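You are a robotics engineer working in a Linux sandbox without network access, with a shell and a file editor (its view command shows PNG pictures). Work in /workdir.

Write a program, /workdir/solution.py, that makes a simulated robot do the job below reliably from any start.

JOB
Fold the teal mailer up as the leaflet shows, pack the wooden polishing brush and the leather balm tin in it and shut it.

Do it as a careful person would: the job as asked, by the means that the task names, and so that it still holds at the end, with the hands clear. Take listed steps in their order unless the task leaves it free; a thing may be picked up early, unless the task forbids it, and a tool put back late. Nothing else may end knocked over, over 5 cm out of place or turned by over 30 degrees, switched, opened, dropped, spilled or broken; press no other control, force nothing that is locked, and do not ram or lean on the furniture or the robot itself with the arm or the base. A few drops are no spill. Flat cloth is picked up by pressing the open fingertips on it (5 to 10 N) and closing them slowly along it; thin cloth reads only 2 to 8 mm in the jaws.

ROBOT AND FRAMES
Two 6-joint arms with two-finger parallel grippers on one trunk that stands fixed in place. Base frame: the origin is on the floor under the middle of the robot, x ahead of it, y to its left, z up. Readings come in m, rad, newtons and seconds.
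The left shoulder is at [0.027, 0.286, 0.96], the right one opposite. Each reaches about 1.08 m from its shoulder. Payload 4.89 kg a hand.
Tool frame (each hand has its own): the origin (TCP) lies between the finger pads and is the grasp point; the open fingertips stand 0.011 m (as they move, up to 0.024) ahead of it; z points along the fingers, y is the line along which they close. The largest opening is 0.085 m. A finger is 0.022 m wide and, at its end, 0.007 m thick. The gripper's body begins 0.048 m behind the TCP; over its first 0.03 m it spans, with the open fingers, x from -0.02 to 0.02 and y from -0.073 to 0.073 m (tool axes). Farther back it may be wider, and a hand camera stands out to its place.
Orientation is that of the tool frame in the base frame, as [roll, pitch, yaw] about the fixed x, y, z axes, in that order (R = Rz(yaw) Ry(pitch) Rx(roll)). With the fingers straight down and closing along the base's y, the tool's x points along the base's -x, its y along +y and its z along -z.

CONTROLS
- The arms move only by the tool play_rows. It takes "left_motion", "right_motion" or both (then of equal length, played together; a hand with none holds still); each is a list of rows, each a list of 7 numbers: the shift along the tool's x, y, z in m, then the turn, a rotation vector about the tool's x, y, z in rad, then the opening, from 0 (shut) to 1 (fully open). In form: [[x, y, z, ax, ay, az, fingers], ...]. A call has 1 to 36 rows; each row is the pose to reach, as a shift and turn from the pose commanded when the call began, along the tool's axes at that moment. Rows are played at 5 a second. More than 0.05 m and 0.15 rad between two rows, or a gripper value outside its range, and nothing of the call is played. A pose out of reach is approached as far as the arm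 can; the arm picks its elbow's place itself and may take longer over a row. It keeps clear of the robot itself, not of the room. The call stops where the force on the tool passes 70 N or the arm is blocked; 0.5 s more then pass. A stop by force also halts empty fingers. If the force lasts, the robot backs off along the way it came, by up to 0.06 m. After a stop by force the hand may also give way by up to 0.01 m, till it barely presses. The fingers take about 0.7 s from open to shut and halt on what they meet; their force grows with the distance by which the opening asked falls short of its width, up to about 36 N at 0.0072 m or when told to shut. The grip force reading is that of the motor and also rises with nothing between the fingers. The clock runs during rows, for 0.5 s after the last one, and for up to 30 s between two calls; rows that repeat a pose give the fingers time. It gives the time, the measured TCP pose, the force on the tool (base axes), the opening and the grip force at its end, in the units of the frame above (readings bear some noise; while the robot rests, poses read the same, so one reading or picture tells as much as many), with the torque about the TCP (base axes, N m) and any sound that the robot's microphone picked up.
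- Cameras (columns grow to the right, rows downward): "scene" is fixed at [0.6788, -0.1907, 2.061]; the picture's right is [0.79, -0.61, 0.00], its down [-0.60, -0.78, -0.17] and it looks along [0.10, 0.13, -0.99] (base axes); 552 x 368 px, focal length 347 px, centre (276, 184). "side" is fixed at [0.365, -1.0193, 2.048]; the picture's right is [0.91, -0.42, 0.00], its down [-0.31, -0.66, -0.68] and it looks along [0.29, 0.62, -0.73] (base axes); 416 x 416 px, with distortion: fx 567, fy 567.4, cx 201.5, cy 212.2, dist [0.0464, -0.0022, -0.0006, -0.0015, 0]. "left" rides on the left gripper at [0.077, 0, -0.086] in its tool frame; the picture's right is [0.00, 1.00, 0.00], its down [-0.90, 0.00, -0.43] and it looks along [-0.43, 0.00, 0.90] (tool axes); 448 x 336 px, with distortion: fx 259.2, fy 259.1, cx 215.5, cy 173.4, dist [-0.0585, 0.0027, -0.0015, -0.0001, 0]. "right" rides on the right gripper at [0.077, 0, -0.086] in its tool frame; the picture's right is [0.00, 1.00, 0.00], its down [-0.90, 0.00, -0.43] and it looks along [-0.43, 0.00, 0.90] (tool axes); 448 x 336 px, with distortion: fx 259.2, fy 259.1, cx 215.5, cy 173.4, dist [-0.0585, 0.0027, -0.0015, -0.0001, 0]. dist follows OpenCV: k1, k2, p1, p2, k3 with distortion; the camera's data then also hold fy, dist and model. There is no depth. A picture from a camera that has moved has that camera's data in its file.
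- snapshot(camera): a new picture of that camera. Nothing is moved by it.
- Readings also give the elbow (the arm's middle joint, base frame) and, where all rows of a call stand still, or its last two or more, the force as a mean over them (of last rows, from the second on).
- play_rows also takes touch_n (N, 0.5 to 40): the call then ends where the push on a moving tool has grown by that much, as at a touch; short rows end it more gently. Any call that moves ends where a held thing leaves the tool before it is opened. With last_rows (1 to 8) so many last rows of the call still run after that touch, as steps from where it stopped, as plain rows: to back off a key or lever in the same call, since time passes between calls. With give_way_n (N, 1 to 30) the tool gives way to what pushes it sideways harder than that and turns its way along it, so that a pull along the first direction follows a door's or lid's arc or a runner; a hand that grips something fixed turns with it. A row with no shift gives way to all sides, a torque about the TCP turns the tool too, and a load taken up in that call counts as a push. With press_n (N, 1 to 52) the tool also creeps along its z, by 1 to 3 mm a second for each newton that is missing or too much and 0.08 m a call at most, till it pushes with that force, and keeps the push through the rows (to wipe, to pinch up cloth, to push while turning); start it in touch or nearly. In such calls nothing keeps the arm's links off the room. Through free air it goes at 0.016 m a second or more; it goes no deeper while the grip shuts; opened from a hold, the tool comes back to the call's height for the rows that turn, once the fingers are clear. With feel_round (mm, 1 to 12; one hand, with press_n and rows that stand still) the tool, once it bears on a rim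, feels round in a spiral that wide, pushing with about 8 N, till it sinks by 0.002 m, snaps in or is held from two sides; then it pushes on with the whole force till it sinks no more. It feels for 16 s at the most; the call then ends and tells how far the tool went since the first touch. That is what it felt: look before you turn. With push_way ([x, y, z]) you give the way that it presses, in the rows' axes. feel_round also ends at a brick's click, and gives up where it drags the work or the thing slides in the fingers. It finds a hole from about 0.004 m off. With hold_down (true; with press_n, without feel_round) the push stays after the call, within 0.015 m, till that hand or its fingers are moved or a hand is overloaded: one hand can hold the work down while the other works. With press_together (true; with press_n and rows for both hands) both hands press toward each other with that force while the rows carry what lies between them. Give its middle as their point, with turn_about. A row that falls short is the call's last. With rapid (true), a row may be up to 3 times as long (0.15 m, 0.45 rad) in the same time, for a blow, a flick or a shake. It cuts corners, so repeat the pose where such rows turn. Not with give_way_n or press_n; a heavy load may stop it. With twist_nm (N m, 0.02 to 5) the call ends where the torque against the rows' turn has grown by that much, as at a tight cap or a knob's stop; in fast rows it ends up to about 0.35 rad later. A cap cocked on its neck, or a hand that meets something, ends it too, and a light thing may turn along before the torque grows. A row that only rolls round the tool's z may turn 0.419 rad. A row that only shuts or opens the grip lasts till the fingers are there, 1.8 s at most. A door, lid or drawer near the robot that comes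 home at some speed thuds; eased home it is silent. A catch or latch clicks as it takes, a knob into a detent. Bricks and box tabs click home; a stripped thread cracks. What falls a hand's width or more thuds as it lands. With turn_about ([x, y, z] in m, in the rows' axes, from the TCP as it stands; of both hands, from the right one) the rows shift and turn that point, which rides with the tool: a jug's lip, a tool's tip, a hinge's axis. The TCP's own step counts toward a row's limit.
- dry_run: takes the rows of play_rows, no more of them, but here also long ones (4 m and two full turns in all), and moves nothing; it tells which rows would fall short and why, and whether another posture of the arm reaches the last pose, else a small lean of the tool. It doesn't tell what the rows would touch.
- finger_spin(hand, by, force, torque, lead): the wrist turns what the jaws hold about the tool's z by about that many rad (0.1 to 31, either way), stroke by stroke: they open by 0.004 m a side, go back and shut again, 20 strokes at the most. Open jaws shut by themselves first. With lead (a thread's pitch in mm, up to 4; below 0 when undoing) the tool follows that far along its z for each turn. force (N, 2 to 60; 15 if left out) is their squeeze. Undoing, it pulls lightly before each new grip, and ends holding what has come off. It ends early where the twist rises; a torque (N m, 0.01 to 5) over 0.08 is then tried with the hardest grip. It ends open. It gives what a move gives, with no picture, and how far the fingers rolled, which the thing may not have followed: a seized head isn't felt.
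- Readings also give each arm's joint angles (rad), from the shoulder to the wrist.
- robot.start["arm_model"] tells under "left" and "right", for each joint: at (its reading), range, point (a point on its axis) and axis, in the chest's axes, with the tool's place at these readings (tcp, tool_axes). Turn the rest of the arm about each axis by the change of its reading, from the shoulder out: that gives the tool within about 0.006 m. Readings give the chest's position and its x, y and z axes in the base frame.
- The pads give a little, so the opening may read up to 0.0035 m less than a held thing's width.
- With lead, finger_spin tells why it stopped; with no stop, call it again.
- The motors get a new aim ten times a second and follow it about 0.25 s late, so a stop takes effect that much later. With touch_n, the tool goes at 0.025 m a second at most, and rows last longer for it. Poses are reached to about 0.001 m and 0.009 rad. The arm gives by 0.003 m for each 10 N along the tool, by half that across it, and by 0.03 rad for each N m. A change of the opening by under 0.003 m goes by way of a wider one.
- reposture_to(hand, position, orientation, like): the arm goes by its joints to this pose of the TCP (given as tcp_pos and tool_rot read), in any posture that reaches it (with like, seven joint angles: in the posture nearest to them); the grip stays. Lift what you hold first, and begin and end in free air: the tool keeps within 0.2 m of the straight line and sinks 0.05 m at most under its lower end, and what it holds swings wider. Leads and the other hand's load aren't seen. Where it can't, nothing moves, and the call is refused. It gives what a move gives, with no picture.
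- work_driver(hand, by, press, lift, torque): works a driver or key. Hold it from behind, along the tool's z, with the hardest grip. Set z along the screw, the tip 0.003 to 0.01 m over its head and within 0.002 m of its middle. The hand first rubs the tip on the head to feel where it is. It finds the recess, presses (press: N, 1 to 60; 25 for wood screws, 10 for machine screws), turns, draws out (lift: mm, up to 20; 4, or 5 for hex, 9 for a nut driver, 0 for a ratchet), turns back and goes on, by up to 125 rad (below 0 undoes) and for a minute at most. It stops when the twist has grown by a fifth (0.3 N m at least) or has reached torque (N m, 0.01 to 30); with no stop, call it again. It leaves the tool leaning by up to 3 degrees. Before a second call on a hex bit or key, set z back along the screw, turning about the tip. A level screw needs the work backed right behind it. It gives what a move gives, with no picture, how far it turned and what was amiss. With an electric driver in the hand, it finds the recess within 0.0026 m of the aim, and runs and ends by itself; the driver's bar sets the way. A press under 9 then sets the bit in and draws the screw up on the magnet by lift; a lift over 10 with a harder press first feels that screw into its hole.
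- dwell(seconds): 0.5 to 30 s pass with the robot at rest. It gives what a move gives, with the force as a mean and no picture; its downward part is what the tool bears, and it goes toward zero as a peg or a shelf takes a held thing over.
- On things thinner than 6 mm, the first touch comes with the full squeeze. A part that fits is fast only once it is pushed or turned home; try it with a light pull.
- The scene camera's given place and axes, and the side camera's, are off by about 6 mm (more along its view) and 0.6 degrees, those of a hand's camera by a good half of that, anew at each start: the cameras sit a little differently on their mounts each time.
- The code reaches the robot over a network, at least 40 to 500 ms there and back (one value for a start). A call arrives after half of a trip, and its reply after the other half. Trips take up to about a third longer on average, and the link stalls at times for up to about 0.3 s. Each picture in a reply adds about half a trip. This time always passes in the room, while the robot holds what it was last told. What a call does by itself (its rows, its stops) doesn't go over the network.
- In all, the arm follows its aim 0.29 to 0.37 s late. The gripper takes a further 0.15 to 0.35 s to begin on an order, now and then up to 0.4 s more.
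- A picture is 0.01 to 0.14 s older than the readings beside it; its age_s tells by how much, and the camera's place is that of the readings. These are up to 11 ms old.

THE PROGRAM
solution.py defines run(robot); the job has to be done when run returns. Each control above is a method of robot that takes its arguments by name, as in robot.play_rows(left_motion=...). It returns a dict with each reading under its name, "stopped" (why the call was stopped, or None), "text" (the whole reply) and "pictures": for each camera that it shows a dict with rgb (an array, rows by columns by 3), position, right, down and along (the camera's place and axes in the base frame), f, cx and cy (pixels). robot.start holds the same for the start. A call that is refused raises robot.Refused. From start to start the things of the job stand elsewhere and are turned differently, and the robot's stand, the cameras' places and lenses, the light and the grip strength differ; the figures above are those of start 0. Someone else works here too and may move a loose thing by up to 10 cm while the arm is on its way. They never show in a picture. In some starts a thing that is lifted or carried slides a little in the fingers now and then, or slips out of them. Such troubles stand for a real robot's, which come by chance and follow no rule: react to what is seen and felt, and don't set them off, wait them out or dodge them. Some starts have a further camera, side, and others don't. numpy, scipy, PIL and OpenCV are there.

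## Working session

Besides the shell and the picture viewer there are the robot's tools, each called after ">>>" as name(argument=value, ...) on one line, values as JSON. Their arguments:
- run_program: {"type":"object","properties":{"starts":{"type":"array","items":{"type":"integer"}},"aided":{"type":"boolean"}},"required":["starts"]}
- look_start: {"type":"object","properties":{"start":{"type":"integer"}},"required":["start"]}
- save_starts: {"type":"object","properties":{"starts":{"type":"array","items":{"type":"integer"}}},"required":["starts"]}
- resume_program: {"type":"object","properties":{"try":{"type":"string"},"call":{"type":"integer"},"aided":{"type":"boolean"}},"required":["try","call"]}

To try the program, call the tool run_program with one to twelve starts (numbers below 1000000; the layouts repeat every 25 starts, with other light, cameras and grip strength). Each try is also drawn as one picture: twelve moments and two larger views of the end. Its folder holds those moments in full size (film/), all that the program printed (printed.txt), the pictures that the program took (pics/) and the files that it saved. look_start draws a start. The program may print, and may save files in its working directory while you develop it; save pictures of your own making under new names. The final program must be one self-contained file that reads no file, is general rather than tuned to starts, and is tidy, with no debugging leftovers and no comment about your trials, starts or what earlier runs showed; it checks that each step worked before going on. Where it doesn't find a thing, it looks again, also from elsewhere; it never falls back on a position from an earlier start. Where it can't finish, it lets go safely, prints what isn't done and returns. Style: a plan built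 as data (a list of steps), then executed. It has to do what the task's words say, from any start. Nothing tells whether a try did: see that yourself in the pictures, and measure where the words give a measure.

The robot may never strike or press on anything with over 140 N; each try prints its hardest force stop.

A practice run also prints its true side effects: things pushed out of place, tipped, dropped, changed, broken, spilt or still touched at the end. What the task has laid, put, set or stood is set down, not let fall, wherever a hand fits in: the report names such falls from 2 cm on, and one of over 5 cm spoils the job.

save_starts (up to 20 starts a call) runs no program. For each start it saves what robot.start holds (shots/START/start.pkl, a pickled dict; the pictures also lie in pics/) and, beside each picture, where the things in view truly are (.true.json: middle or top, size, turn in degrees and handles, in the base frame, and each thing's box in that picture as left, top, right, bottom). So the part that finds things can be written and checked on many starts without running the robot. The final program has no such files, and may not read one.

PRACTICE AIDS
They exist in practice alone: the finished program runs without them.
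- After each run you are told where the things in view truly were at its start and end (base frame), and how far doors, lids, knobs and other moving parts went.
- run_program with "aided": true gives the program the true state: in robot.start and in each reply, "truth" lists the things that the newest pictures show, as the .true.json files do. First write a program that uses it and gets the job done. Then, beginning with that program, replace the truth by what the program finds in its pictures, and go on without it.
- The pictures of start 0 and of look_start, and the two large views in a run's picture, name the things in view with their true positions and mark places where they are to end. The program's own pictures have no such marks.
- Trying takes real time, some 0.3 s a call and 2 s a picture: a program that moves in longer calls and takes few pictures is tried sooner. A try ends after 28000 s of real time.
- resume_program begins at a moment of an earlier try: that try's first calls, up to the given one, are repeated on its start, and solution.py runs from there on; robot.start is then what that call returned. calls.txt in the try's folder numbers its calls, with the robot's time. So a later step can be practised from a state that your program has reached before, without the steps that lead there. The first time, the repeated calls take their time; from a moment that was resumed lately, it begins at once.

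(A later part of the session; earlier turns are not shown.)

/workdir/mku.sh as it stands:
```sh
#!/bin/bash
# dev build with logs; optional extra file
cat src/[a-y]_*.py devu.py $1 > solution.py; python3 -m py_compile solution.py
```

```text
truly, parts that move: teal mailer right inner wall turns from 90 (shut) to 0 (open) degrees: 0 at the start, 0 to 109.5 on the way, 86.5 at the end; teal mailer left front ear turns from 90 (shut) to 0 (open) degrees: -0 at the start, -1.8 to 155 on the way, 89.6 at the end; teal mailer right wall top turns from 90 (shut) to 0 (open) degrees: 0 at the start, 0 to 98.5 on the way, 92.9 at the end; teal mailer front wall turns from 90 (shut) to 0 (open) degrees: 0 at the start, -4.4 to 135.2 on the way, 89.1 at the end; teal mailer right front ear turns from 90 (shut) to 0 (open) degrees: -0 at the start, -1.8 to 156.4 on the way, 89.6 at the end; teal mailer right outer wall turns from 90 (shut) to 0 (open) degrees: 0 at the start, 0 to 90.4 on the way, 89.6 at the end; teal mailer right back ear turns from 90 (shut) to 0 (open) degrees: 0 at the start, -0.6 to 151.6 on the way, 89.6 at the end; teal mailer left outer wall turns from 90 (shut) to 0 (open) degrees: 0 at the start, 0 to 95.8 on the way, 89.6 at the end
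The mailer is folded, packed and shut.

start 142: the program ran to its end; ended at 452 s after 205 calls; force stops 0; side effects: none; picture: runs/042_start142/film.png
truly, at the start (base frame, m): teal mailer middle [0.736, -0.068, 0.821], turned -108.0 degrees; wooden polishing brush middle [0.841, -0.388, 0.834], turned -76.0 degrees; teal mailer inside top [0.74, -0.069, 0.823], turned -108.0 degrees; leather balm tin middle [0.758, 0.287, 0.832], turned -113.0 degrees; teal mailer left front ear middle [0.685, 0.083, 0.821], turned to -0.0 degrees (shut 90.0, open 0.0); teal mailer right front ear middle [0.607, -0.162, 0.821], turned to -0.0 degrees (shut 90.0, open 0.0); teal mailer right inner wall middle [0.674, -0.263, 0.821], turned to 0.0 degrees (shut 90.0, open 0.0); teal mailer right wall top middle [0.685, -0.23, 0.821], turned to 0.0 degrees (shut 90.0, open 0.0); teal mailer left inner wall middle [0.798, 0.127, 0.821], turned to 0.0 degrees (shut 90.0, open 0.0); teal mailer left wall top middle [0.787, 0.094, 0.821], turned to 0.0 degrees (shut 90.0, open 0.0); teal mailer right outer wall middle [0.695, -0.197, 0.821], turned to 0.0 degrees (shut 90.0, open 0.0); teal mailer left outer wall middle [0.777, 0.061, 0.821], turned to 0.0 degrees (shut 90.0, open 0.0); teal mailer front wall middle [0.645, -0.039, 0.821], turned to 0.0 degrees (shut 90.0, open 0.0); teal mailer right back ear middle [0.787, -0.219, 0.821], turned to 0.0 degrees (shut 90.0, open 0.0); teal mailer left back ear middle [0.865, 0.026, 0.821], turned to 0.0 degrees (shut 90.0, open 0.0)
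truly, at the end (base frame, m): teal mailer middle [0.672, -0.045, 0.821], turned -90.0 degrees; wooden polishing brush middle [0.677, -0.022, 0.837], turned -38.0 degrees; teal mailer inside top [0.676, -0.045, 0.823], turned -90.0 degrees; leather balm tin middle [0.696, -0.081, 0.835], turned -150.0 degrees; teal mailer right wall top middle [0.672, -0.145, 0.884], turned to 91.9 degrees (shut 90.0, open 0.0); teal mailer left wall top middle [0.673, 0.055, 0.884], turned to 91.3 degrees (shut 90.0, open 0.0); teal mailer right front ear middle [0.634, -0.145, 0.854], turned to 89.5 degrees (shut 90.0, open 0.0); teal mailer left front ear middle [0.635, 0.055, 0.854], turned to 89.5 degrees (shut 90.0, open 0.0); teal mailer right lid wing middle [0.672, -0.135, 0.859], turned to 93.7 degrees (shut 90.0, open 0.0); teal mailer left lid wing middle [0.672, 0.046, 0.859], turned to 93.7 degrees (shut 90.0, open 0.0); teal mailer right outer wall middle [0.672, -0.148, 0.853], turned to 89.6 degrees (shut 90.0, open 0.0); teal mailer right inner wall middle [0.672, -0.141, 0.853], turned to 87.4 degrees (shut 90.0, open 0.0); teal mailer lid middle [0.673, -0.045, 0.882], turned to 90.9 degrees (shut 90.0, open 0.0); teal mailer left outer wall middle [0.673, 0.059, 0.853], turned to 89.6 degrees (shut 90.0, open 0.0); teal mailer left inner wall middle [0.673, 0.052, 0.853], turned to 88.1 degrees (shut 90.0, open 0.0); teal mailer front wall middle [0.606, -0.045, 0.853], turned to 85.6 degrees (shut 90.0, open 0.0)
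truly, parts that move: teal mailer left front ear turns from 90 (shut) to 0 (open) degrees: -0 at the start, -2.1 to 157 on the way, 89.5 at the end; teal mailer right front ear turns from 90 (shut) to 0 (open) degrees: -0 at the start, -2.1 to 153.7 on the way, 89.5 at the end; teal mailer right inner wall turns from 90 (shut) to 0 (open) degrees: 0 at the start, -0.2 to 110 on the way, 87.4 at the end; teal mailer right wall top turns from 90 (shut) to 0 (open) degrees: 0 at the start, -0.1 to 98.2 on the way, 91.9 at the end; teal mailer left inner wall turns from 90 (shut) to 0 (open) degrees: 0 at the start, 0 to 109.1 on the way, 88.1 at the end; teal mailer left wall top turns from 90 (shut) to 0 (open) degrees: 0 at the start, 0 to 95 on the way, 91.3 at the end; teal mailer right outer wall turns from 90 (shut) to 0 (open) degrees: 0 at the start, -0.1 to 90.4 on the way, 89.6 at the end; teal mailer left outer wall turns from 90 (shut) to 0 (open) degrees: 0 at the start, 0 to 95.7 on the way, 89.6 at the end
The mailer is folded, packed and shut.

start 143: the program ran to its end; ended at 411 s after 214 calls; force stops 0; side effects: none; picture: runs/042_start143/film.png
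truly, at the start (base frame, m): teal mailer middle [0.763, -0.023, 0.821], turned -115.0 degrees; wooden polishing brush middle [0.785, -0.373, 0.834], turned -60.0 degrees; teal mailer inside top [0.766, -0.024, 0.823], turned -115.0 degrees; leather balm tin middle [0.782, 0.277, 0.832], turned -126.0 degrees; teal mailer right front ear middle [0.624, -0.101, 0.821], turned to -0.0 degrees (shut 90.0, open 0.0); teal mailer right inner wall middle [0.678, -0.208, 0.821], turned to 0.0 degrees (shut 90.0, open 0.0); teal mailer right wall top middle [0.692, -0.177, 0.821], turned to 0.0 degrees (shut 90.0, open 0.0); teal mailer right outer wall middle [0.707, -0.146, 0.821], turned to 0.0 degrees (shut 90.0, open 0.0); teal mailer left front ear middle [0.73, 0.133, 0.821], turned to -0.0 degrees (shut 90.0, open 0.0); teal mailer front wall middle [0.676, 0.017, 0.821], turned to 0.0 degrees (shut 90.0, open 0.0); teal mailer right back ear middle [0.795, -0.179, 0.821], turned to 0.0 degrees (shut 90.0, open 0.0); teal mailer left outer wall middle [0.819, 0.1, 0.821], turned to 0.0 degrees (shut 90.0, open 0.0); teal mailer left wall top middle [0.833, 0.132, 0.821], turned to 0.0 degrees (shut 90.0, open 0.0); teal mailer left inner wall middle [0.847, 0.163, 0.821], turned to 0.0 degrees (shut 90.0, open 0.0)
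truly, at the end (base frame, m): teal mailer middle [0.674, -0.045, 0.821], turned -90.0 degrees; wooden polishing brush middle [0.678, -0.023, 0.837], turned -38.0 degrees; teal mailer inside top [0.678, -0.045, 0.823], turned -90.0 degrees; leather balm tin middle [0.698, -0.083, 0.835], turned -161.0 degrees; teal mailer left wall top middle [0.674, 0.055, 0.884], turned to 91.4 degrees (shut 90.0, open 0.0); teal mailer right wall top middle [0.674, -0.145, 0.884], turned to 93.0 degrees (shut 90.0, open 0.0); teal mailer left front ear middle [0.638, 0.055, 0.853], turned to 89.6 degrees (shut 90.0, open 0.0); teal mailer right front ear middle [0.638, -0.145, 0.853], turned to 89.5 degrees (shut 90.0, open 0.0); teal mailer left lid wing middle [0.674, 0.045, 0.859], turned to 95.0 degrees (shut 90.0, open 0.0); teal mailer right lid wing middle [0.674, -0.135, 0.859], turned to 95.0 degrees (shut 90.0, open 0.0); teal mailer left outer wall middle [0.674, 0.059, 0.853], turned to 89.6 degrees (shut 90.0, open 0.0); teal mailer left inner wall middle [0.674, 0.051, 0.853], turned to 87.9 degrees (shut 90.0, open 0.0); teal mailer right outer wall middle [0.674, -0.149, 0.853], turned to 89.6 degrees (shut 90.0, open 0.0); teal mailer lid middle [0.674, -0.045, 0.882], turned to 90.9 degrees (shut 90.0, open 0.0); teal mailer right inner wall middle [0.674, -0.141, 0.853], turned to 86.4 degrees (shut 90.0, open 0.0); teal mailer front wall middle [0.609, -0.045, 0.853], turned to 87.9 degrees (shut 90.0, open 0.0)
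truly, parts that move: teal mailer right front ear turns from 90 (shut) to 0 (open) degrees: -0 at the start, -3 to 154.2 on the way, 89.5 at the end; teal mailer right inner wall turns from 90 (shut) to 0 (open) degrees: 0 at the start, 0 to 110 on the way, 86.4 at the end; teal mailer right wall top turns from 90 (shut) to 0 (open) degrees: 0 at the start, 0 to 98.3 on the way, 93 at the end; teal mailer right outer wall turns from 90 (shut) to 0 (open) degrees: 0 at the start, 0 to 90.4 on the way, 89.6 at the end; teal mailer left front ear turns from 90 (shut) to 0 (open) degrees: -0 at the start, -3 to 154.1 on the way, 89.6 at the end; teal mailer front wall turns from 90 (shut) to 0 (open) degrees: 0 at the start, -4.8 to 136 on the way, 87.9 at the end; teal mailer right back ear turns from 90 (shut) to 0 (open) degrees: 0 at the start, -0.7 to 151.9 on the way, 89.6 at the end; teal mailer left outer wall turns from 90 (shut) to 0 (open) degrees: 0 at the start, 0 to 95.7 on the way, 89.6 at the end
The mailer is folded, packed and shut.

start 144: the program ran to its end; ended at 463 s after 218 calls; force stops 0; side effects: none; picture: runs/042_start144/film.png
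truly, at the start (base frame, m): teal mailer middle [0.736, -0.041, 0.821], turned -124.0 degrees; wooden polishing brush middle [0.818, -0.357, 0.834], turned -95.0 degrees; teal mailer inside top [0.739, -0.043, 0.823], turned -124.0 degrees; leather balm tin middle [0.754, 0.262, 0.832], turned -65.0 degrees; teal mailer right inner wall middle [0.622, -0.21, 0.821], turned to 0.0 degrees (shut 90.0, open 0.0); teal mailer front wall middle [0.657, 0.012, 0.821], turned to 0.0 degrees (shut 90.0, open 0.0); teal mailer right wall top middle [0.641, -0.182, 0.821], turned to 0.0 degrees (shut 90.0, open 0.0); teal mailer left front ear middle [0.729, 0.118, 0.821], turned to -0.0 degrees (shut 90.0, open 0.0); teal mailer right outer wall middle [0.661, -0.153, 0.821], turned to 0.0 degrees (shut 90.0, open 0.0); teal mailer right back ear middle [0.742, -0.2, 0.821], turned to 0.0 degrees (shut 90.0, open 0.0); teal mailer right front ear middle [0.586, -0.095, 0.821], turned to -0.0 degrees (shut 90.0, open 0.0); teal mailer left outer wall middle [0.811, 0.071, 0.821], turned to 0.0 degrees (shut 90.0, open 0.0); teal mailer right lid wing middle [0.83, -0.243, 0.821], turned to 0.0 degrees (shut 90.0, open 0.0); teal mailer left wall top middle [0.831, 0.1, 0.821], turned to 0.0 degrees (shut 90.0, open 0.0); teal mailer left inner wall middle [0.85, 0.128, 0.821], turned to 0.0 degrees (shut 90.0, open 0.0); teal mailer back wall middle [0.815, -0.094, 0.821], turned to -0.0 degrees (shut 90.0, open 0.0)
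truly, at the end (base frame, m): teal mailer middle [0.675, -0.05, 0.821], turned -89.0 degrees; wooden polishing brush middle [0.679, -0.026, 0.837], turned -37.0 degrees; teal mailer inside top [0.679, -0.05, 0.823], turned -89.0 degrees; leather balm tin middle [0.699, -0.087, 0.835], turned -101.0 degrees; teal mailer left wall top middle [0.674, 0.05, 0.884], turned to 91.4 degrees (shut 90.0, open 0.0); teal mailer right wall top middle [0.676, -0.151, 0.884], turned to 91.9 degrees (shut 90.0, open 0.0); teal mailer right front ear middle [0.639, -0.151, 0.853], turned to 89.5 degrees (shut 90.0, open 0.0); teal mailer left front ear middle [0.636, 0.049, 0.853], turned to 89.5 degrees (shut 90.0, open 0.0); teal mailer right lid wing middle [0.676, -0.14, 0.859], turned to 95.7 degrees (shut 90.0, open 0.0); teal mailer left lid wing middle [0.674, 0.039, 0.859], turned to 95.6 degrees (shut 90.0, open 0.0); teal mailer left outer wall middle [0.674, 0.053, 0.853], turned to 89.6 degrees (shut 90.0, open 0.0); teal mailer right outer wall middle [0.676, -0.154, 0.853], turned to 89.6 degrees (shut 90.0, open 0.0); teal mailer left inner wall middle [0.674, 0.046, 0.853], turned to 87.9 degrees (shut 90.0, open 0.0); teal mailer right inner wall middle [0.676, -0.147, 0.853], turned to 87.4 degrees (shut 90.0, open 0.0); teal mailer lid middle [0.675, -0.05, 0.882], turned to 90.9 degrees (shut 90.0, open 0.0); teal mailer front wall middle [0.609, -0.051, 0.853], turned to 86.6 degrees (shut 90.0, open 0.0)
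truly, parts that move: teal mailer right inner wall turns from 90 (shut) to 0 (open) degrees: 0 at the start, 0 to 109.6 on the way, 87.4 at the end; teal mailer front wall turns from 90 (shut) to 0 (open) degrees: 0 at the start, -4.6 to 135.9 on the way, 86.6 at the end; teal mailer right wall top turns from 90 (shut) to 0 (open) degrees: 0 at the start, 0 to 98.2 on the way, 91.9 at the end; teal mailer left front ear turns from 90 (shut) to 0 (open) degrees: -0 at the start, -2.9 to 155.6 on the way, 89.5 at the end; teal mailer right outer wall turns from 90 (shut) to 0 (open) degrees: 0 at the start, 0 to 90.4 on the way, 89.6 at the end; teal mailer right back ear turns from 90 (shut) to 0 (open) degrees: 0 at the start, -0.7 to 151.3 on the way, 89.6 at the end; teal mailer right front ear turns from 90 (shut) to 0 (open) degrees: -0 at the start, -2.9 to 154.8 on the way, 89.5 at the end; teal mailer left outer wall turns from 90 (shut) to 0 (open) degrees: 0 at the start, 0 to 95.7 on the way, 89.6 at the end
The mailer is folded, packed and shut.

start 145: the program ran to its end; ended at 440 s after 224 calls; force stops 0; side effects: none; picture: runs/042_start145/film.png
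truly, at the start (base frame, m): teal mailer middle [0.708, -0.025, 0.821], turned -96.0 degrees; wooden polishing brush middle [0.809, -0.349, 0.834], turned -66.0 degrees; teal mailer inside top [0.712, -0.025, 0.823], turned -96.0 degrees; leather balm tin middle [0.761, 0.29, 0.832], turned -116.0 degrees; teal mailer left front ear middle [0.627, 0.112, 0.821], turned to -0.0 degrees (shut 90.0, open 0.0); teal mailer right inner wall middle [0.688, -0.228, 0.821], turned to 0.0 degrees (shut 90.0, open 0.0); teal mailer right wall top middle [0.691, -0.194, 0.821], turned to 0.0 degrees (shut 90.0, open 0.0); teal mailer right front ear middle [0.602, -0.144, 0.821], turned to -0.0 degrees (shut 90.0, open 0.0); teal mailer left wall top middle [0.724, 0.144, 0.821], turned to 0.0 degrees (shut 90.0, open 0.0); teal mailer left inner wall middle [0.728, 0.178, 0.821], turned to 0.0 degrees (shut 90.0, open 0.0); teal mailer left outer wall middle [0.721, 0.109, 0.821], turned to 0.0 degrees (shut 90.0, open 0.0); teal mailer front wall middle [0.613, -0.016, 0.821], turned to 0.0 degrees (shut 90.0, open 0.0); teal mailer right outer wall middle [0.695, -0.159, 0.821], turned to 0.0 degrees (shut 90.0, open 0.0); teal mailer right back ear middle [0.789, -0.162, 0.821], turned to 0.0 degrees (shut 90.0, open 0.0); teal mailer left back ear middle [0.814, 0.094, 0.821], turned to 0.0 degrees (shut 90.0, open 0.0); yellow polishing cloth middle [0.741, -0.625, 0.842]
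truly, at the end (base frame, m): teal mailer middle [0.673, -0.045, 0.821], turned -89.0 degrees; wooden polishing brush middle [0.677, -0.021, 0.837], turned -37.0 degrees; teal mailer inside top [0.677, -0.045, 0.823], turned -89.0 degrees; leather balm tin middle [0.698, -0.081, 0.835], turned -151.0 degrees; teal mailer left wall top middle [0.672, 0.056, 0.884], turned to 90.8 degrees (shut 90.0, open 0.0); teal mailer right wall top middle [0.675, -0.145, 0.884], turned to 91.9 degrees (shut 90.0, open 0.0); teal mailer right front ear middle [0.637, -0.145, 0.854], turned to 89.5 degrees (shut 90.0, open 0.0); teal mailer left front ear middle [0.635, 0.055, 0.854], turned to 89.5 degrees (shut 90.0, open 0.0); teal mailer right lid wing middle [0.674, -0.135, 0.859], turned to 95.0 degrees (shut 90.0, open 0.0); teal mailer left lid wing middle [0.672, 0.045, 0.859], turned to 95.1 degrees (shut 90.0, open 0.0); teal mailer right outer wall middle [0.675, -0.148, 0.853], turned to 89.6 degrees (shut 90.0, open 0.0); teal mailer left outer wall middle [0.672, 0.059, 0.853], turned to 89.6 degrees (shut 90.0, open 0.0); teal mailer left inner wall middle [0.672, 0.052, 0.853], turned to 88.5 degrees (shut 90.0, open 0.0); teal mailer right inner wall middle [0.674, -0.141, 0.853], turned to 87.4 degrees (shut 90.0, open 0.0); teal mailer lid middle [0.674, -0.045, 0.882], turned to 90.9 degrees (shut 90.0, open 0.0); teal mailer front wall middle [0.607, -0.045, 0.853], turned to 85.7 degrees (shut 90.0, open 0.0)
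truly, parts that move: teal mailer left front ear turns from 90 (shut) to 0 (open) degrees: -0 at the start, -3.7 to 155.8 on the way, 89.5 at the end; teal mailer right inner wall turns from 90 (shut) to 0 (open) degrees: 0 at the start, 0 to 109.7 on the way, 87.4 at the end; teal mailer right wall top turns from 90 (shut) to 0 (open) degrees: 0 at the start, -0.1 to 98.4 on the way, 91.9 at the end; teal mailer right front ear turns from 90 (shut) to 0 (open) degrees: -0 at the start, -3.7 to 154.9 on the way, 89.5 at the end; teal mailer left wall top turns from 90 (shut) to 0 (open) degrees: 0 at the start, 0 to 98.3 on the way, 90.8 at the end; teal mailer left inner wall turns from 90 (shut) to 0 (open) degrees: 0 at the start, 0 to 109.5 on the way, 88.5 at the end; teal mailer left outer wall turns from 90 (shut) to 0 (open) degrees: 0 at the start, 0 to 95.7 on the way, 89.6 at the end; teal mailer front wall turns from 90 (shut) to 0 (open) degrees: 0 at the start, -4.7 to 136.4 on the way, 85.7 at the end
The mailer is folded, packed and shut.
```

View /workdir/runs/042_start136/film.png

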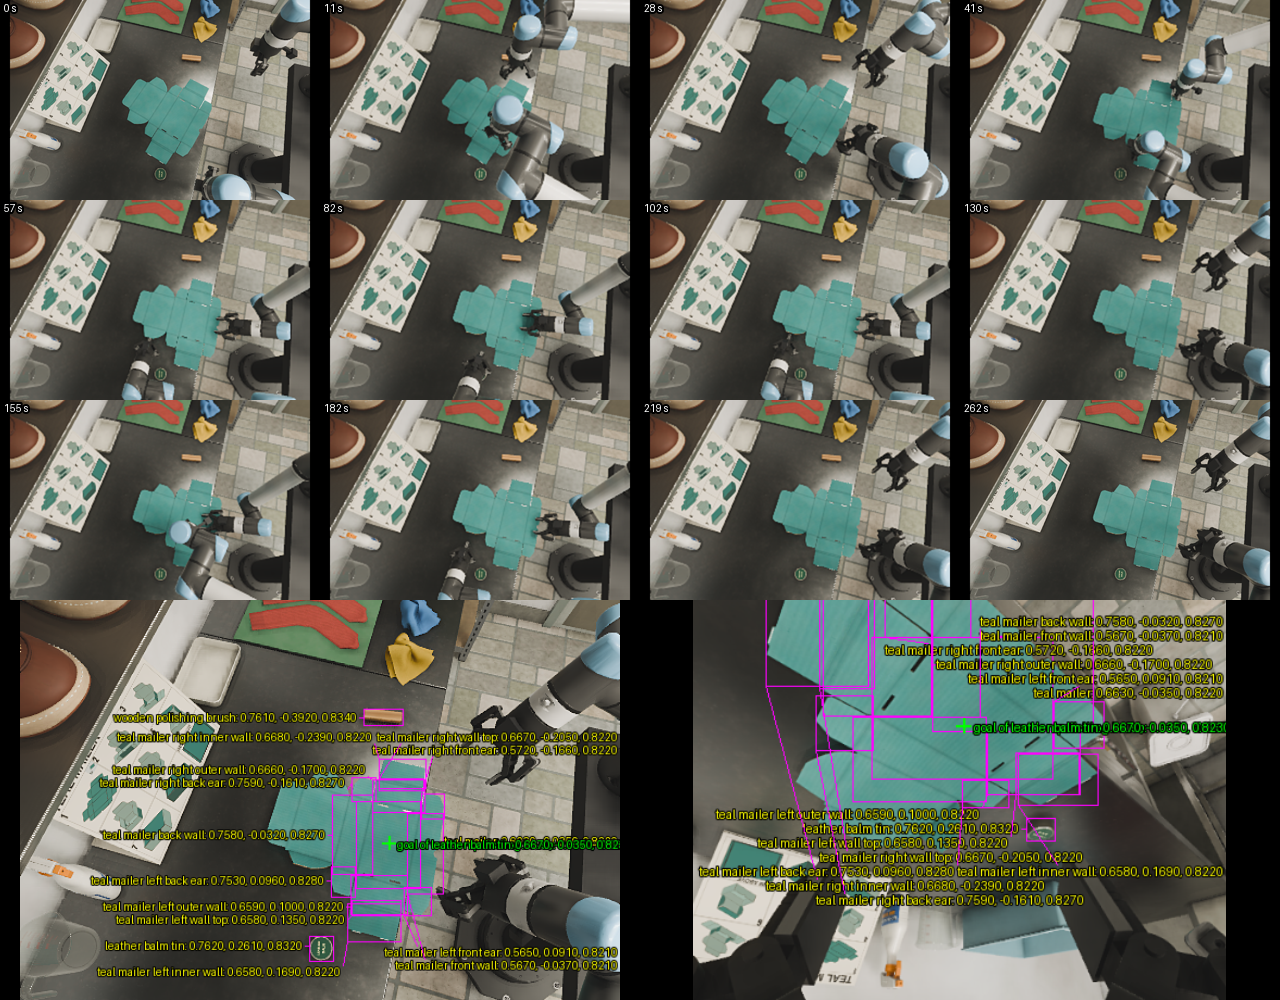

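```bash
cd /workdir && cp solution.py final_042.py; sed -n 1,60p runs/042_start136/calls.txt | cut -c1-200; cat devu.py
```

```text
1 0.2 s snapshot
2 4.2 s play_rows
3 4.7 s snapshot
4 5.4 s snapshot
5 9.8 s play_rows
6 10.3 s snapshot
7 10.9 s snapshot
8 14.5 s play_rows
9 14.9 s snapshot
10 15.6 s snapshot
11 16.8 s snapshot
12 20.2 s play_rows
13 21.9 s play_rows
14 23.3 s dwell
15 24.9 s play_rows
16 27.4 s play_rows
17 27.8 s snapshot
18 28.5 s snapshot
19 31.6 s play_rows
20 32.0 s snapshot
21 32.8 s snapshot
22 34.7 s play_rows
23 37.2 s play_rows
24 40.6 s play_rows
25 42.5 s play_rows
26 44.8 s play_rows
27 45.3 s snapshot
28 46.0 s snapshot
29 51.9 s play_rows
30 53.5 s play_rows
31 55.2 s play_rows
32 57.2 s play_rows
33 59.5 s play_rows
34 61.9 s play_rows
35 63.9 s play_rows
36 67.8 s play_rows
37 75.7 s dwell
38 79.9 s play_rows
39 81.7 s play_rows
40 83.0 s play_rows
41 87.6 s play_rows
42 88.1 s snapshot
43 88.8 s snapshot
44 96.0 s play_rows
45 97.8 s play_rows
46 99.7 s play_rows
47 101.5 s play_rows
48 103.9 s play_rows
49 105.5 s play_rows
50 108.2 s play_rows
51 111.3 s play_rows
52 119.3 s dwell
53 122.8 s play_rows
54 124.5 s play_rows
55 125.8 s play_rows
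56 130.3 s play_rows
57 130.7 s snapshot
58 131.4 s snapshot
59 138.2 s play_rows
60 140.0 s play_rows
import builtins, pickle
def dprint(*a):
    with open('log.txt','a') as f: builtins.print(*a,file=f)
SHN={n:(''.join(w[0] for w in n.split()) if n[:4] in('left','righ') else n[0].upper()) for n in MAILER.names[1:]}
def _truth(r): return {t['name']:t for t in r.get('truth',[])}
def _tr(s):
    T=_truth(s.hands.reply); m=T.get('teal mailer')
    if not m: return ''
    return f" TRUE {s.box.local(m['centre']).round().astype(int).tolist()},{m['yaw']+90-s.box.yaw:.0f} "+' '.join(f"{k}={T[t]['now']:.0f}" for n,k in SHN.items() for t in ['teal mailer '+n.replace('wing','lid wing')] if t in T and abs(T[t]['now'])>1.5)
def _log(s,tag):
    r=s.hands.reply
    dprint(f"{tag} t={r.get('t',0):.0f}",'L',s.hands.force('left').round().astype(int).tolist(),'R',s.hands.force('right').round().astype(int).tolist(),*[h[0]+str(d.round().astype(int).tolist()) for h in HANDS for d in [(s.hands.measured(h)[0]-s.hands.aim[h][0])*1000] if abs(d).max()>1.5],f"w {s.hands.width('left'):.0f} {s.hands.width('right'):.0f}",*[l[:110] for l in r['text'].split('\n') if 'heard' in l],_tr(s))
def _look(s,st,res):
    s.n=getattr(s,'n',0)+1
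    dprint(f"== look{s.n} t={s.hands.reply['t']:.0f} {st['x']:.0f},{st['y']:.0f},{st['yaw']:.1f} a={agreement(st,s.sights):.2f}",' '.join(f'{k}={st[n]:.0f}' for n,k in SHN.items() if abs(st[n])>3),_tr(s))
    pickle.dump(dict(before=s.state,state=st,result=res),open(f'state{s.n:02d}.pkl','wb'))
Job.log=_log; Job.log_look=_look
Job.log_item=lambda s,it,f,b: dprint('   ',it.name,b,(f.origin*1000).round(1),round(f.yaw,1))
```

```bash
cd /workdir && cat > wt.py <<'E'
TRIES=3
E
./mku.sh wt.py; ls runs/042_start136/film runs/042_start136/pics | head -60 | tr '\n' ' '; sed -n 1,40p rep.py; sed -n 1,30p rr.py
```

```text
runs/042_start136/film: 00_0s.png 01_11s.png 02_28s.png 03_41s.png 04_57s.png 05_82s.png 06_102s.png 07_130s.png 08_155s.png 09_182s.png 10_219s.png 11_262s.png  runs/042_start136/pics: 000_left.json 000_left.png 000_right.json 000_right.png 000_scene.json 000_scene.png 000_side.json 000_side.png 001_scene.json 001_scene.png 003_left.json 003_left.png 004_right.json 004_right.png 007_left.json 007_left.png 008_right.json 008_right.png 011_left.json 011_left.png 012_right.json 012_right.png 013_scene.json 013_scene.png 021_left.json 021_left.png 022_right.json 022_right.png 024_left.json 024_left.png 025_right.json 025_right.png 033_left.json 033_left.png 034_right.json 034_right.png 055_left.json 055_left.png 056_right.json 056_right.png 075_left.json 075_left.png 076_right.json 076_right.png 094_left.json """My own rough model of the cell (measured dimensions), for designing motions."""
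import numpy as np, mujoco, cv2, pickle, copy
from scipy.spatial.transform import Rotation as Rot
from kin import load
TZ=0.82
TABS=0
def sym(P): return P+[(u,-v) for u,v in P]
EAR=[(67,100),(67,155),(71,159.5),(109,159.5),(122,136),(124.5,100)]
WING=[(128,91.5),(130,100),(135,111.5),(150,128),(165,138),(182,146),(225,146),(243,91.5)]
def fl(P,su=1,sv=1): return [(u*su,v*sv) for u,v in P]
# name: parent, pivot(u,v), axis, polygon, crease length
PAN={'front wall':('base',(-63.5,0),(0,1,0),sym([(-63.5,100),(-127,100)]),200),
 'back wall':('base',(63.5,0),(0,-1,0),sym([(63.5,100),(126.5,100)]),200),
 'lid':('back wall',(126.5,0),(0,-1,0),sym([(126.5,91.5),(250.3,91.5)]),183),
 'tuck flap':('lid',(250.3,0),(0,-1,0),sym([(250.3,87.5),(290,87.5),(302,82),(307.5,70)]),175)}
for n,s in (('left',1),('right',-1)):
    PAN[n+' front ear']=('front wall',(-96,99.9*s),(s,0,0),fl(EAR,-1,s),58)
    PAN[n+' back ear']=('back wall',(96,99.9*s),(s,0,0),fl(EAR,1,s),58)
    PAN[n+' lid wing']=('lid',(187,91.5*s),(s,0,0),fl(WING,1,s),115)
    PAN[n+' outer wall']=('base',(0,103.3*s),(s,0,0),fl([(-65,103.3),(65,103.3),(65,166.2),(-65,166.2)],1,s),130)
    PAN[n+' wall top']=(n+' outer wall',(0,166.2*s),(s,0,0),fl([(-61,166.2),(61,166.2),(61,172.9),(-61,172.9)],1,s),122)
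    PAN[n+' inner wall']=(n+' wall top',(0,172.9*s),(s,0,0),fl([(-61,172.9),(61,172.9),(58,233.3),(-58,233.3)],1,s),122)
def S(a): return ' '.join(f'{x:.6g}' for x in np.ravel(a))
def build(box,brush,tin,muf,mut,muc):
    meshes=[]
    def mesh(V): meshes.append(f'<mesh name="m{len(meshes)}" vertex="{S(np.array(V)/1000)}"/>'); return f'm{len(meshes)-1}'
    def body(n):
        par,pv,ax,P,L=PAN[n]; pp=(0,0) if par=='base' else PAN[par][1]
        m=mesh([(u-pv[0],v-pv[1],z) for u,v in P for z in (-1.45,1.45)])
        x=f'<body name="{n}" pos="{S(np.r_[np.subtract(pv,pp),0]/1000)}"><joint name="{n}" axis="{S(ax)}" range="-1.5 {2.2 if 'inner' in n or 'top' in n else 3.05}" armature="{L*2e-7}" damping="{L*1.5e-5}"/><geom name="{n}" class="card" type="mesh" mesh="{m}"/>'
        if 'inner' in n and TABS: x+=''.join(f'<geom name="{n} tab{k}" class="card" type="box" size=".011 .0016 .0012" pos="{k*.033} {np.sign(pv[1])*.062} 0" friction="{TABS}" priority="1"/>' for k in (1,-1))
        return x+''.join(body(k) for k in PAN if PAN[k][0]==n)+'</body>'
    def hand(h):
        x=f'<body name="{h}_t" mocap="true"><site name="{h}_t"/></body><body name="{h}" gravcomp="1"><joint type="free" name="{h}" /><inertial pos="0 0 0" mass="2" diaginertia=".01 .01 .01"/><site name="{h}"/>'
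        m=mesh([(a*x_,b*y_,z) for x_,y_,z in ((11,15,-48),(20,42,-85),(30,37,-100)) for a in (1,-1) for b in (1,-1)])
        x+=f'<body name="{h}b"><geom mass="1e-6" name="{h} palm" class="h" type="mesh" mesh="{m}"/><geom mass="1e-6" name="{h} wrist" class="h" type="cylinder" size=".038 .1" pos="0 0 -.2"/>'
        x+=f'<geom mass="1e-6" name="{h} camera" class="h" type="box" size=".014 .018 .014" pos=".083 0 -.097" euler="0 -0.44 0"/><geom mass="1e-6" name="{h} bracket" class="h" type="capsule" size=".006" fromto=".035 0 -.12 .075 0 -.102"/><geom mass="1e-6" name="{h} block" class="h" type="box" size=".012 .018 .019" pos="-.044 0 -.099"/></body>'
        for s in (1,-1):
            m=mesh([(a*w,s*y,z) for y,z,w in ((-1,38.4,7.5),(5.5,38.4,7.5),(5.5,6,13.5),(24,-4,13.5),(18,-12,13.5),(-6,-5,13.5),(-1,7,13.5)) for a in (1,-1)])
            x+=f'<body name="{h}{s}" gravcomp="1"><joint name="{h}{s}y" type="slide" axis="0 {s} 0" armature=".5"/><joint name="{h}{s}z" type="slide" axis="0 0 1" armature=".5"/><geom mass=".05" name="{h} pad{s}" class="h" rgba=".7 .7 .7 1" type="box" size=".011 .0034 .01875" pos="0 {s*-.0041} .02565"/><geom mass=".05" name="{h} foll{s}" class="h" type="mesh" mesh="{m}"/></body>'
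import glob,pickle,copy,numpy as np,mujoco
from rep import Rep
def load():
    g={}; exec(''.join(open(f).read() for f in sorted(glob.glob('/workdir/src/[a-y]_*.py')))+open('/workdir/dev.py').read(),g); return g
def save(r,name):
    d={k:copy.deepcopy(getattr(r,k)) for k in ('mx','set','cmd','lag','g','gt','lock','q')}; d.update(qpos=r.d.qpos.copy(),eq=r.d.eq_active.copy(),t=r.d.time); pickle.dump(d,open(f'/workdir/v/{name}.pk','wb'))
def restore(name,**kw):
    r=Rep(**kw); d=pickle.load(open(f'/workdir/v/{name}.pk','rb')); r.d.qpos[:]=d.pop('qpos'); r.d.eq_active[:]=d.pop('eq'); r.d.time=d.pop('t'); r.d.qvel[:]=0
    for k,v in d.items(): setattr(r,k,v)
    am=r.start['arm_model']; r.start=r.dwell(.2); r.start['arm_model']=am; r.report(); return r
def job(r,g,pic=True):
    j=g['DevJob'](r); j.pic=pic
    for h in ('left','right'): j.hands.aim[h]=(*r.cmd[h],r.gt[h]*85)
    return j
def boxed(x=.624,y=-.04,yaw=0,**kw):
    r=Rep(box=(x,y,yaw),**kw)
    for n,(q,mx) in {'front wall':(89.5,136),'back wall':(88,136),'ear':(90,157),'outer':(90,96),'top':(90,94),'inner':(90,110)}.items():
        for i,k in enumerate(r.names):
            if n in k: r.d.qpos[r.qa[i]]=np.radians(q); r.mx[i]=np.radians(mx); r.set[i]=.58*np.radians(mx)
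    r.d.eq_active[:]=1; r.lock={'left':True,'right':True}
    am=r.start['arm_model']; r.start=r.dwell(.5); r.start['arm_model']=am; r.report(); return r
```

>>> run_program(starts=[136,139], aided=true)

```text
start 136: the program ran to its end; ended at 482 s after 206 calls; force stops 0; side effects: none; picture: runs/043_start136/film.png
truly, at the start (base frame, m): teal mailer middle [0.743, -0.029, 0.821], turned -105.0 degrees; wooden polishing brush middle [0.761, -0.392, 0.834], turned -81.0 degrees; teal mailer inside top [0.746, -0.03, 0.823], turned -105.0 degrees; leather balm tin middle [0.762, 0.261, 0.832], turned -78.0 degrees; teal mailer left front ear middle [0.686, 0.121, 0.821], turned to -0.0 degrees (shut 90.0, open 0.0); teal mailer left inner wall middle [0.797, 0.168, 0.821], turned to 0.0 degrees (shut 90.0, open 0.0); teal mailer left wall top middle [0.788, 0.135, 0.821], turned to 0.0 degrees (shut 90.0, open 0.0); teal mailer left outer wall middle [0.778, 0.102, 0.821], turned to 0.0 degrees (shut 90.0, open 0.0); teal mailer right front ear middle [0.618, -0.127, 0.821], turned to -0.0 degrees (shut 90.0, open 0.0); teal mailer front wall middle [0.651, -0.003, 0.821], turned to 0.0 degrees (shut 90.0, open 0.0); teal mailer right inner wall middle [0.688, -0.225, 0.821], turned to 0.0 degrees (shut 90.0, open 0.0); teal mailer right wall top middle [0.697, -0.192, 0.821], turned to 0.0 degrees (shut 90.0, open 0.0); teal mailer right outer wall middle [0.707, -0.159, 0.821], turned to 0.0 degrees (shut 90.0, open 0.0); teal mailer left back ear middle [0.868, 0.07, 0.821], turned to 0.0 degrees (shut 90.0, open 0.0); brush drawer middle [0.76, 0.345, 0.686], slid to 0.0 (shut 0.0, open 0.36); teal mailer right back ear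 middle [0.799, -0.178, 0.821], turned to 0.0 degrees (shut 90.0, open 0.0)
truly, at the end (base frame, m): teal mailer middle [0.676, -0.049, 0.821], turned -90.0 degrees; wooden polishing brush middle [0.681, -0.026, 0.837], turned -38.0 degrees; teal mailer inside top [0.68, -0.049, 0.823], turned -90.0 degrees; leather balm tin middle [0.699, -0.086, 0.835], turned -114.0 degrees; teal mailer right wall top middle [0.676, -0.149, 0.884], turned to 91.0 degrees (shut 90.0, open 0.0); teal mailer left wall top middle [0.676, 0.051, 0.885], turned to 86.8 degrees (shut 90.0, open 0.0); teal mailer right front ear middle [0.639, -0.149, 0.853], turned to 89.5 degrees (shut 90.0, open 0.0); teal mailer left front ear middle [0.639, 0.051, 0.853], turned to 89.5 degrees (shut 90.0, open 0.0); teal mailer right lid wing middle [0.676, -0.138, 0.859], turned to 97.1 degrees (shut 90.0, open 0.0); teal mailer left lid wing middle [0.676, 0.04, 0.859], turned to 96.6 degrees (shut 90.0, open 0.0); teal mailer right outer wall middle [0.676, -0.152, 0.853], turned to 89.6 degrees (shut 90.0, open 0.0); teal mailer right inner wall middle [0.676, -0.145, 0.853], turned to 88.3 degrees (shut 90.0, open 0.0); teal mailer lid middle [0.677, -0.049, 0.882], turned to 90.9 degrees (shut 90.0, open 0.0); teal mailer left outer wall middle [0.676, 0.055, 0.853], turned to 89.6 degrees (shut 90.0, open 0.0); teal mailer left inner wall middle [0.676, 0.047, 0.854], turned to 92.5 degrees (shut 90.0, open 0.0); teal mailer front wall middle [0.611, -0.049, 0.853], turned to 86.7 degrees (shut 90.0, open 0.0)
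truly, parts that move: teal mailer left front ear turns from 90 (shut) to 0 (open) degrees: -0 at the start, -8.7 to 157.6 on the way, 89.5 at the end; teal mailer left inner wall turns from 90 (shut) to 0 (open) degrees: 0 at the start, -0.1 to 113.9 on the way, 92.5 at the end; teal mailer left wall top turns from 90 (shut) to 0 (open) degrees: 0 at the start, 0 to 89.8 on the way, 86.8 at the end; teal mailer left outer wall turns from 90 (shut) to 0 (open) degrees: 0 at the start, 0 to 95.2 on the way, 89.6 at the end; teal mailer right front ear turns from 90 (shut) to 0 (open) degrees: -0 at the start, -8.7 to 152.7 on the way, 89.5 at the end; teal mailer front wall turns from 90 (shut) to 0 (open) degrees: 0 at the start, -4.8 to 139 on the way, 86.7 at the end; teal mailer right inner wall turns from 90 (shut) to 0 (open) degrees: 0 at the start, -0.2 to 109.8 on the way, 88.3 at the end; teal mailer right wall top turns from 90 (shut) to 0 (open) degrees: 0 at the start, -0.2 to 94.7 on the way, 91 at the end
The mailer is folded, packed and shut.

start 139: the program ran to its end; ended at 421 s after 207 calls; force stops 0; side effects: none; picture: runs/043_start139/film.png
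truly, at the start (base frame, m): teal mailer middle [0.735, -0.012, 0.821], turned -62.0 degrees; wooden polishing brush middle [0.828, -0.391, 0.834], turned -126.0 degrees; teal mailer inside top [0.739, -0.011, 0.823], turned -62.0 degrees; leather balm tin middle [0.774, 0.295, 0.832], turned -51.0 degrees; teal mailer left inner wall middle [0.638, 0.167, 0.821], turned to 0.0 degrees (shut 90.0, open 0.0); teal mailer right front ear middle [0.714, -0.17, 0.821], turned to -0.0 degrees (shut 90.0, open 0.0); teal mailer left wall top middle [0.655, 0.137, 0.821], turned to 0.0 degrees (shut 90.0, open 0.0); teal mailer left front ear middle [0.591, 0.056, 0.821], turned to -0.0 degrees (shut 90.0, open 0.0); teal mailer left outer wall middle [0.671, 0.106, 0.821], turned to 0.0 degrees (shut 90.0, open 0.0); teal mailer right inner wall middle [0.833, -0.192, 0.821], turned to 0.0 degrees (shut 90.0, open 0.0); teal mailer right wall top middle [0.816, -0.162, 0.821], turned to 0.0 degrees (shut 90.0, open 0.0); teal mailer front wall middle [0.652, -0.058, 0.821], turned to 0.0 degrees (shut 90.0, open 0.0); teal mailer right outer wall middle [0.8, -0.131, 0.821], turned to 0.0 degrees (shut 90.0, open 0.0); teal mailer left back ear middle [0.757, 0.146, 0.821], turned to 0.0 degrees (shut 90.0, open 0.0); yellow polishing cloth middle [0.741, -0.625, 0.842]; teal mailer right back ear middle [0.88, -0.081, 0.821], turned to 0.0 degrees (shut 90.0, open 0.0)
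truly, at the end (base frame, m): teal mailer middle [0.674, -0.043, 0.821], turned -89.0 degrees; wooden polishing brush middle [0.679, -0.019, 0.837], turned -37.0 degrees; teal mailer inside top [0.678, -0.043, 0.823], turned -89.0 degrees; leather balm tin middle [0.7, -0.08, 0.835], turned -86.0 degrees; teal mailer left wall top middle [0.673, 0.058, 0.884], turned to 91.3 degrees (shut 90.0, open 0.0); teal mailer right wall top middle [0.676, -0.143, 0.884], turned to 91.8 degrees (shut 90.0, open 0.0); teal mailer left front ear middle [0.635, 0.057, 0.854], turned to 89.5 degrees (shut 90.0, open 0.0); teal mailer right front ear middle [0.638, -0.143, 0.854], turned to 89.5 degrees (shut 90.0, open 0.0); teal mailer left lid wing middle [0.673, 0.047, 0.859], turned to 95.4 degrees (shut 90.0, open 0.0); teal mailer right lid wing middle [0.675, -0.132, 0.859], turned to 95.2 degrees (shut 90.0, open 0.0); teal mailer left outer wall middle [0.673, 0.061, 0.853], turned to 89.6 degrees (shut 90.0, open 0.0); teal mailer left inner wall middle [0.673, 0.054, 0.853], turned to 88.0 degrees (shut 90.0, open 0.0); teal mailer lid middle [0.675, -0.043, 0.882], turned to 90.9 degrees (shut 90.0, open 0.0); teal mailer right outer wall middle [0.676, -0.146, 0.853], turned to 89.6 degrees (shut 90.0, open 0.0); teal mailer right inner wall middle [0.676, -0.139, 0.853], turned to 87.5 degrees (shut 90.0, open 0.0); teal mailer front wall middle [0.608, -0.043, 0.853], turned to 85.8 degrees (shut 90.0, open 0.0)
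truly, parts that move: teal mailer left inner wall turns from 90 (shut) to 0 (open) degrees: 0 at the start, 0 to 109.9 on the way, 88 at the end; teal mailer right front ear turns from 90 (shut) to 0 (open) degrees: -0 at the start, -2.7 to 154.6 on the way, 89.5 at the end; teal mailer left wall top turns from 90 (shut) to 0 (open) degrees: 0 at the start, 0 to 98.3 on the way, 91.3 at the end; teal mailer left front ear turns from 90 (shut) to 0 (open) degrees: -0 at the start, -2.7 to 155.2 on the way, 89.5 at the end; teal mailer left outer wall turns from 90 (shut) to 0 (open) degrees: 0 at the start, 0 to 95.6 on the way, 89.6 at the end; teal mailer right inner wall turns from 90 (shut) to 0 (open) degrees: 0 at the start, 0 to 108.9 on the way, 87.5 at the end; teal mailer right wall top turns from 90 (shut) to 0 (open) degrees: 0 at the start, 0 to 98.1 on the way, 91.8 at the end; teal mailer front wall turns from 90 (shut) to 0 (open) degrees: 0 at the start, -4.7 to 135.8 on the way, 85.8 at the end
The mailer is folded, packed and shut.
```

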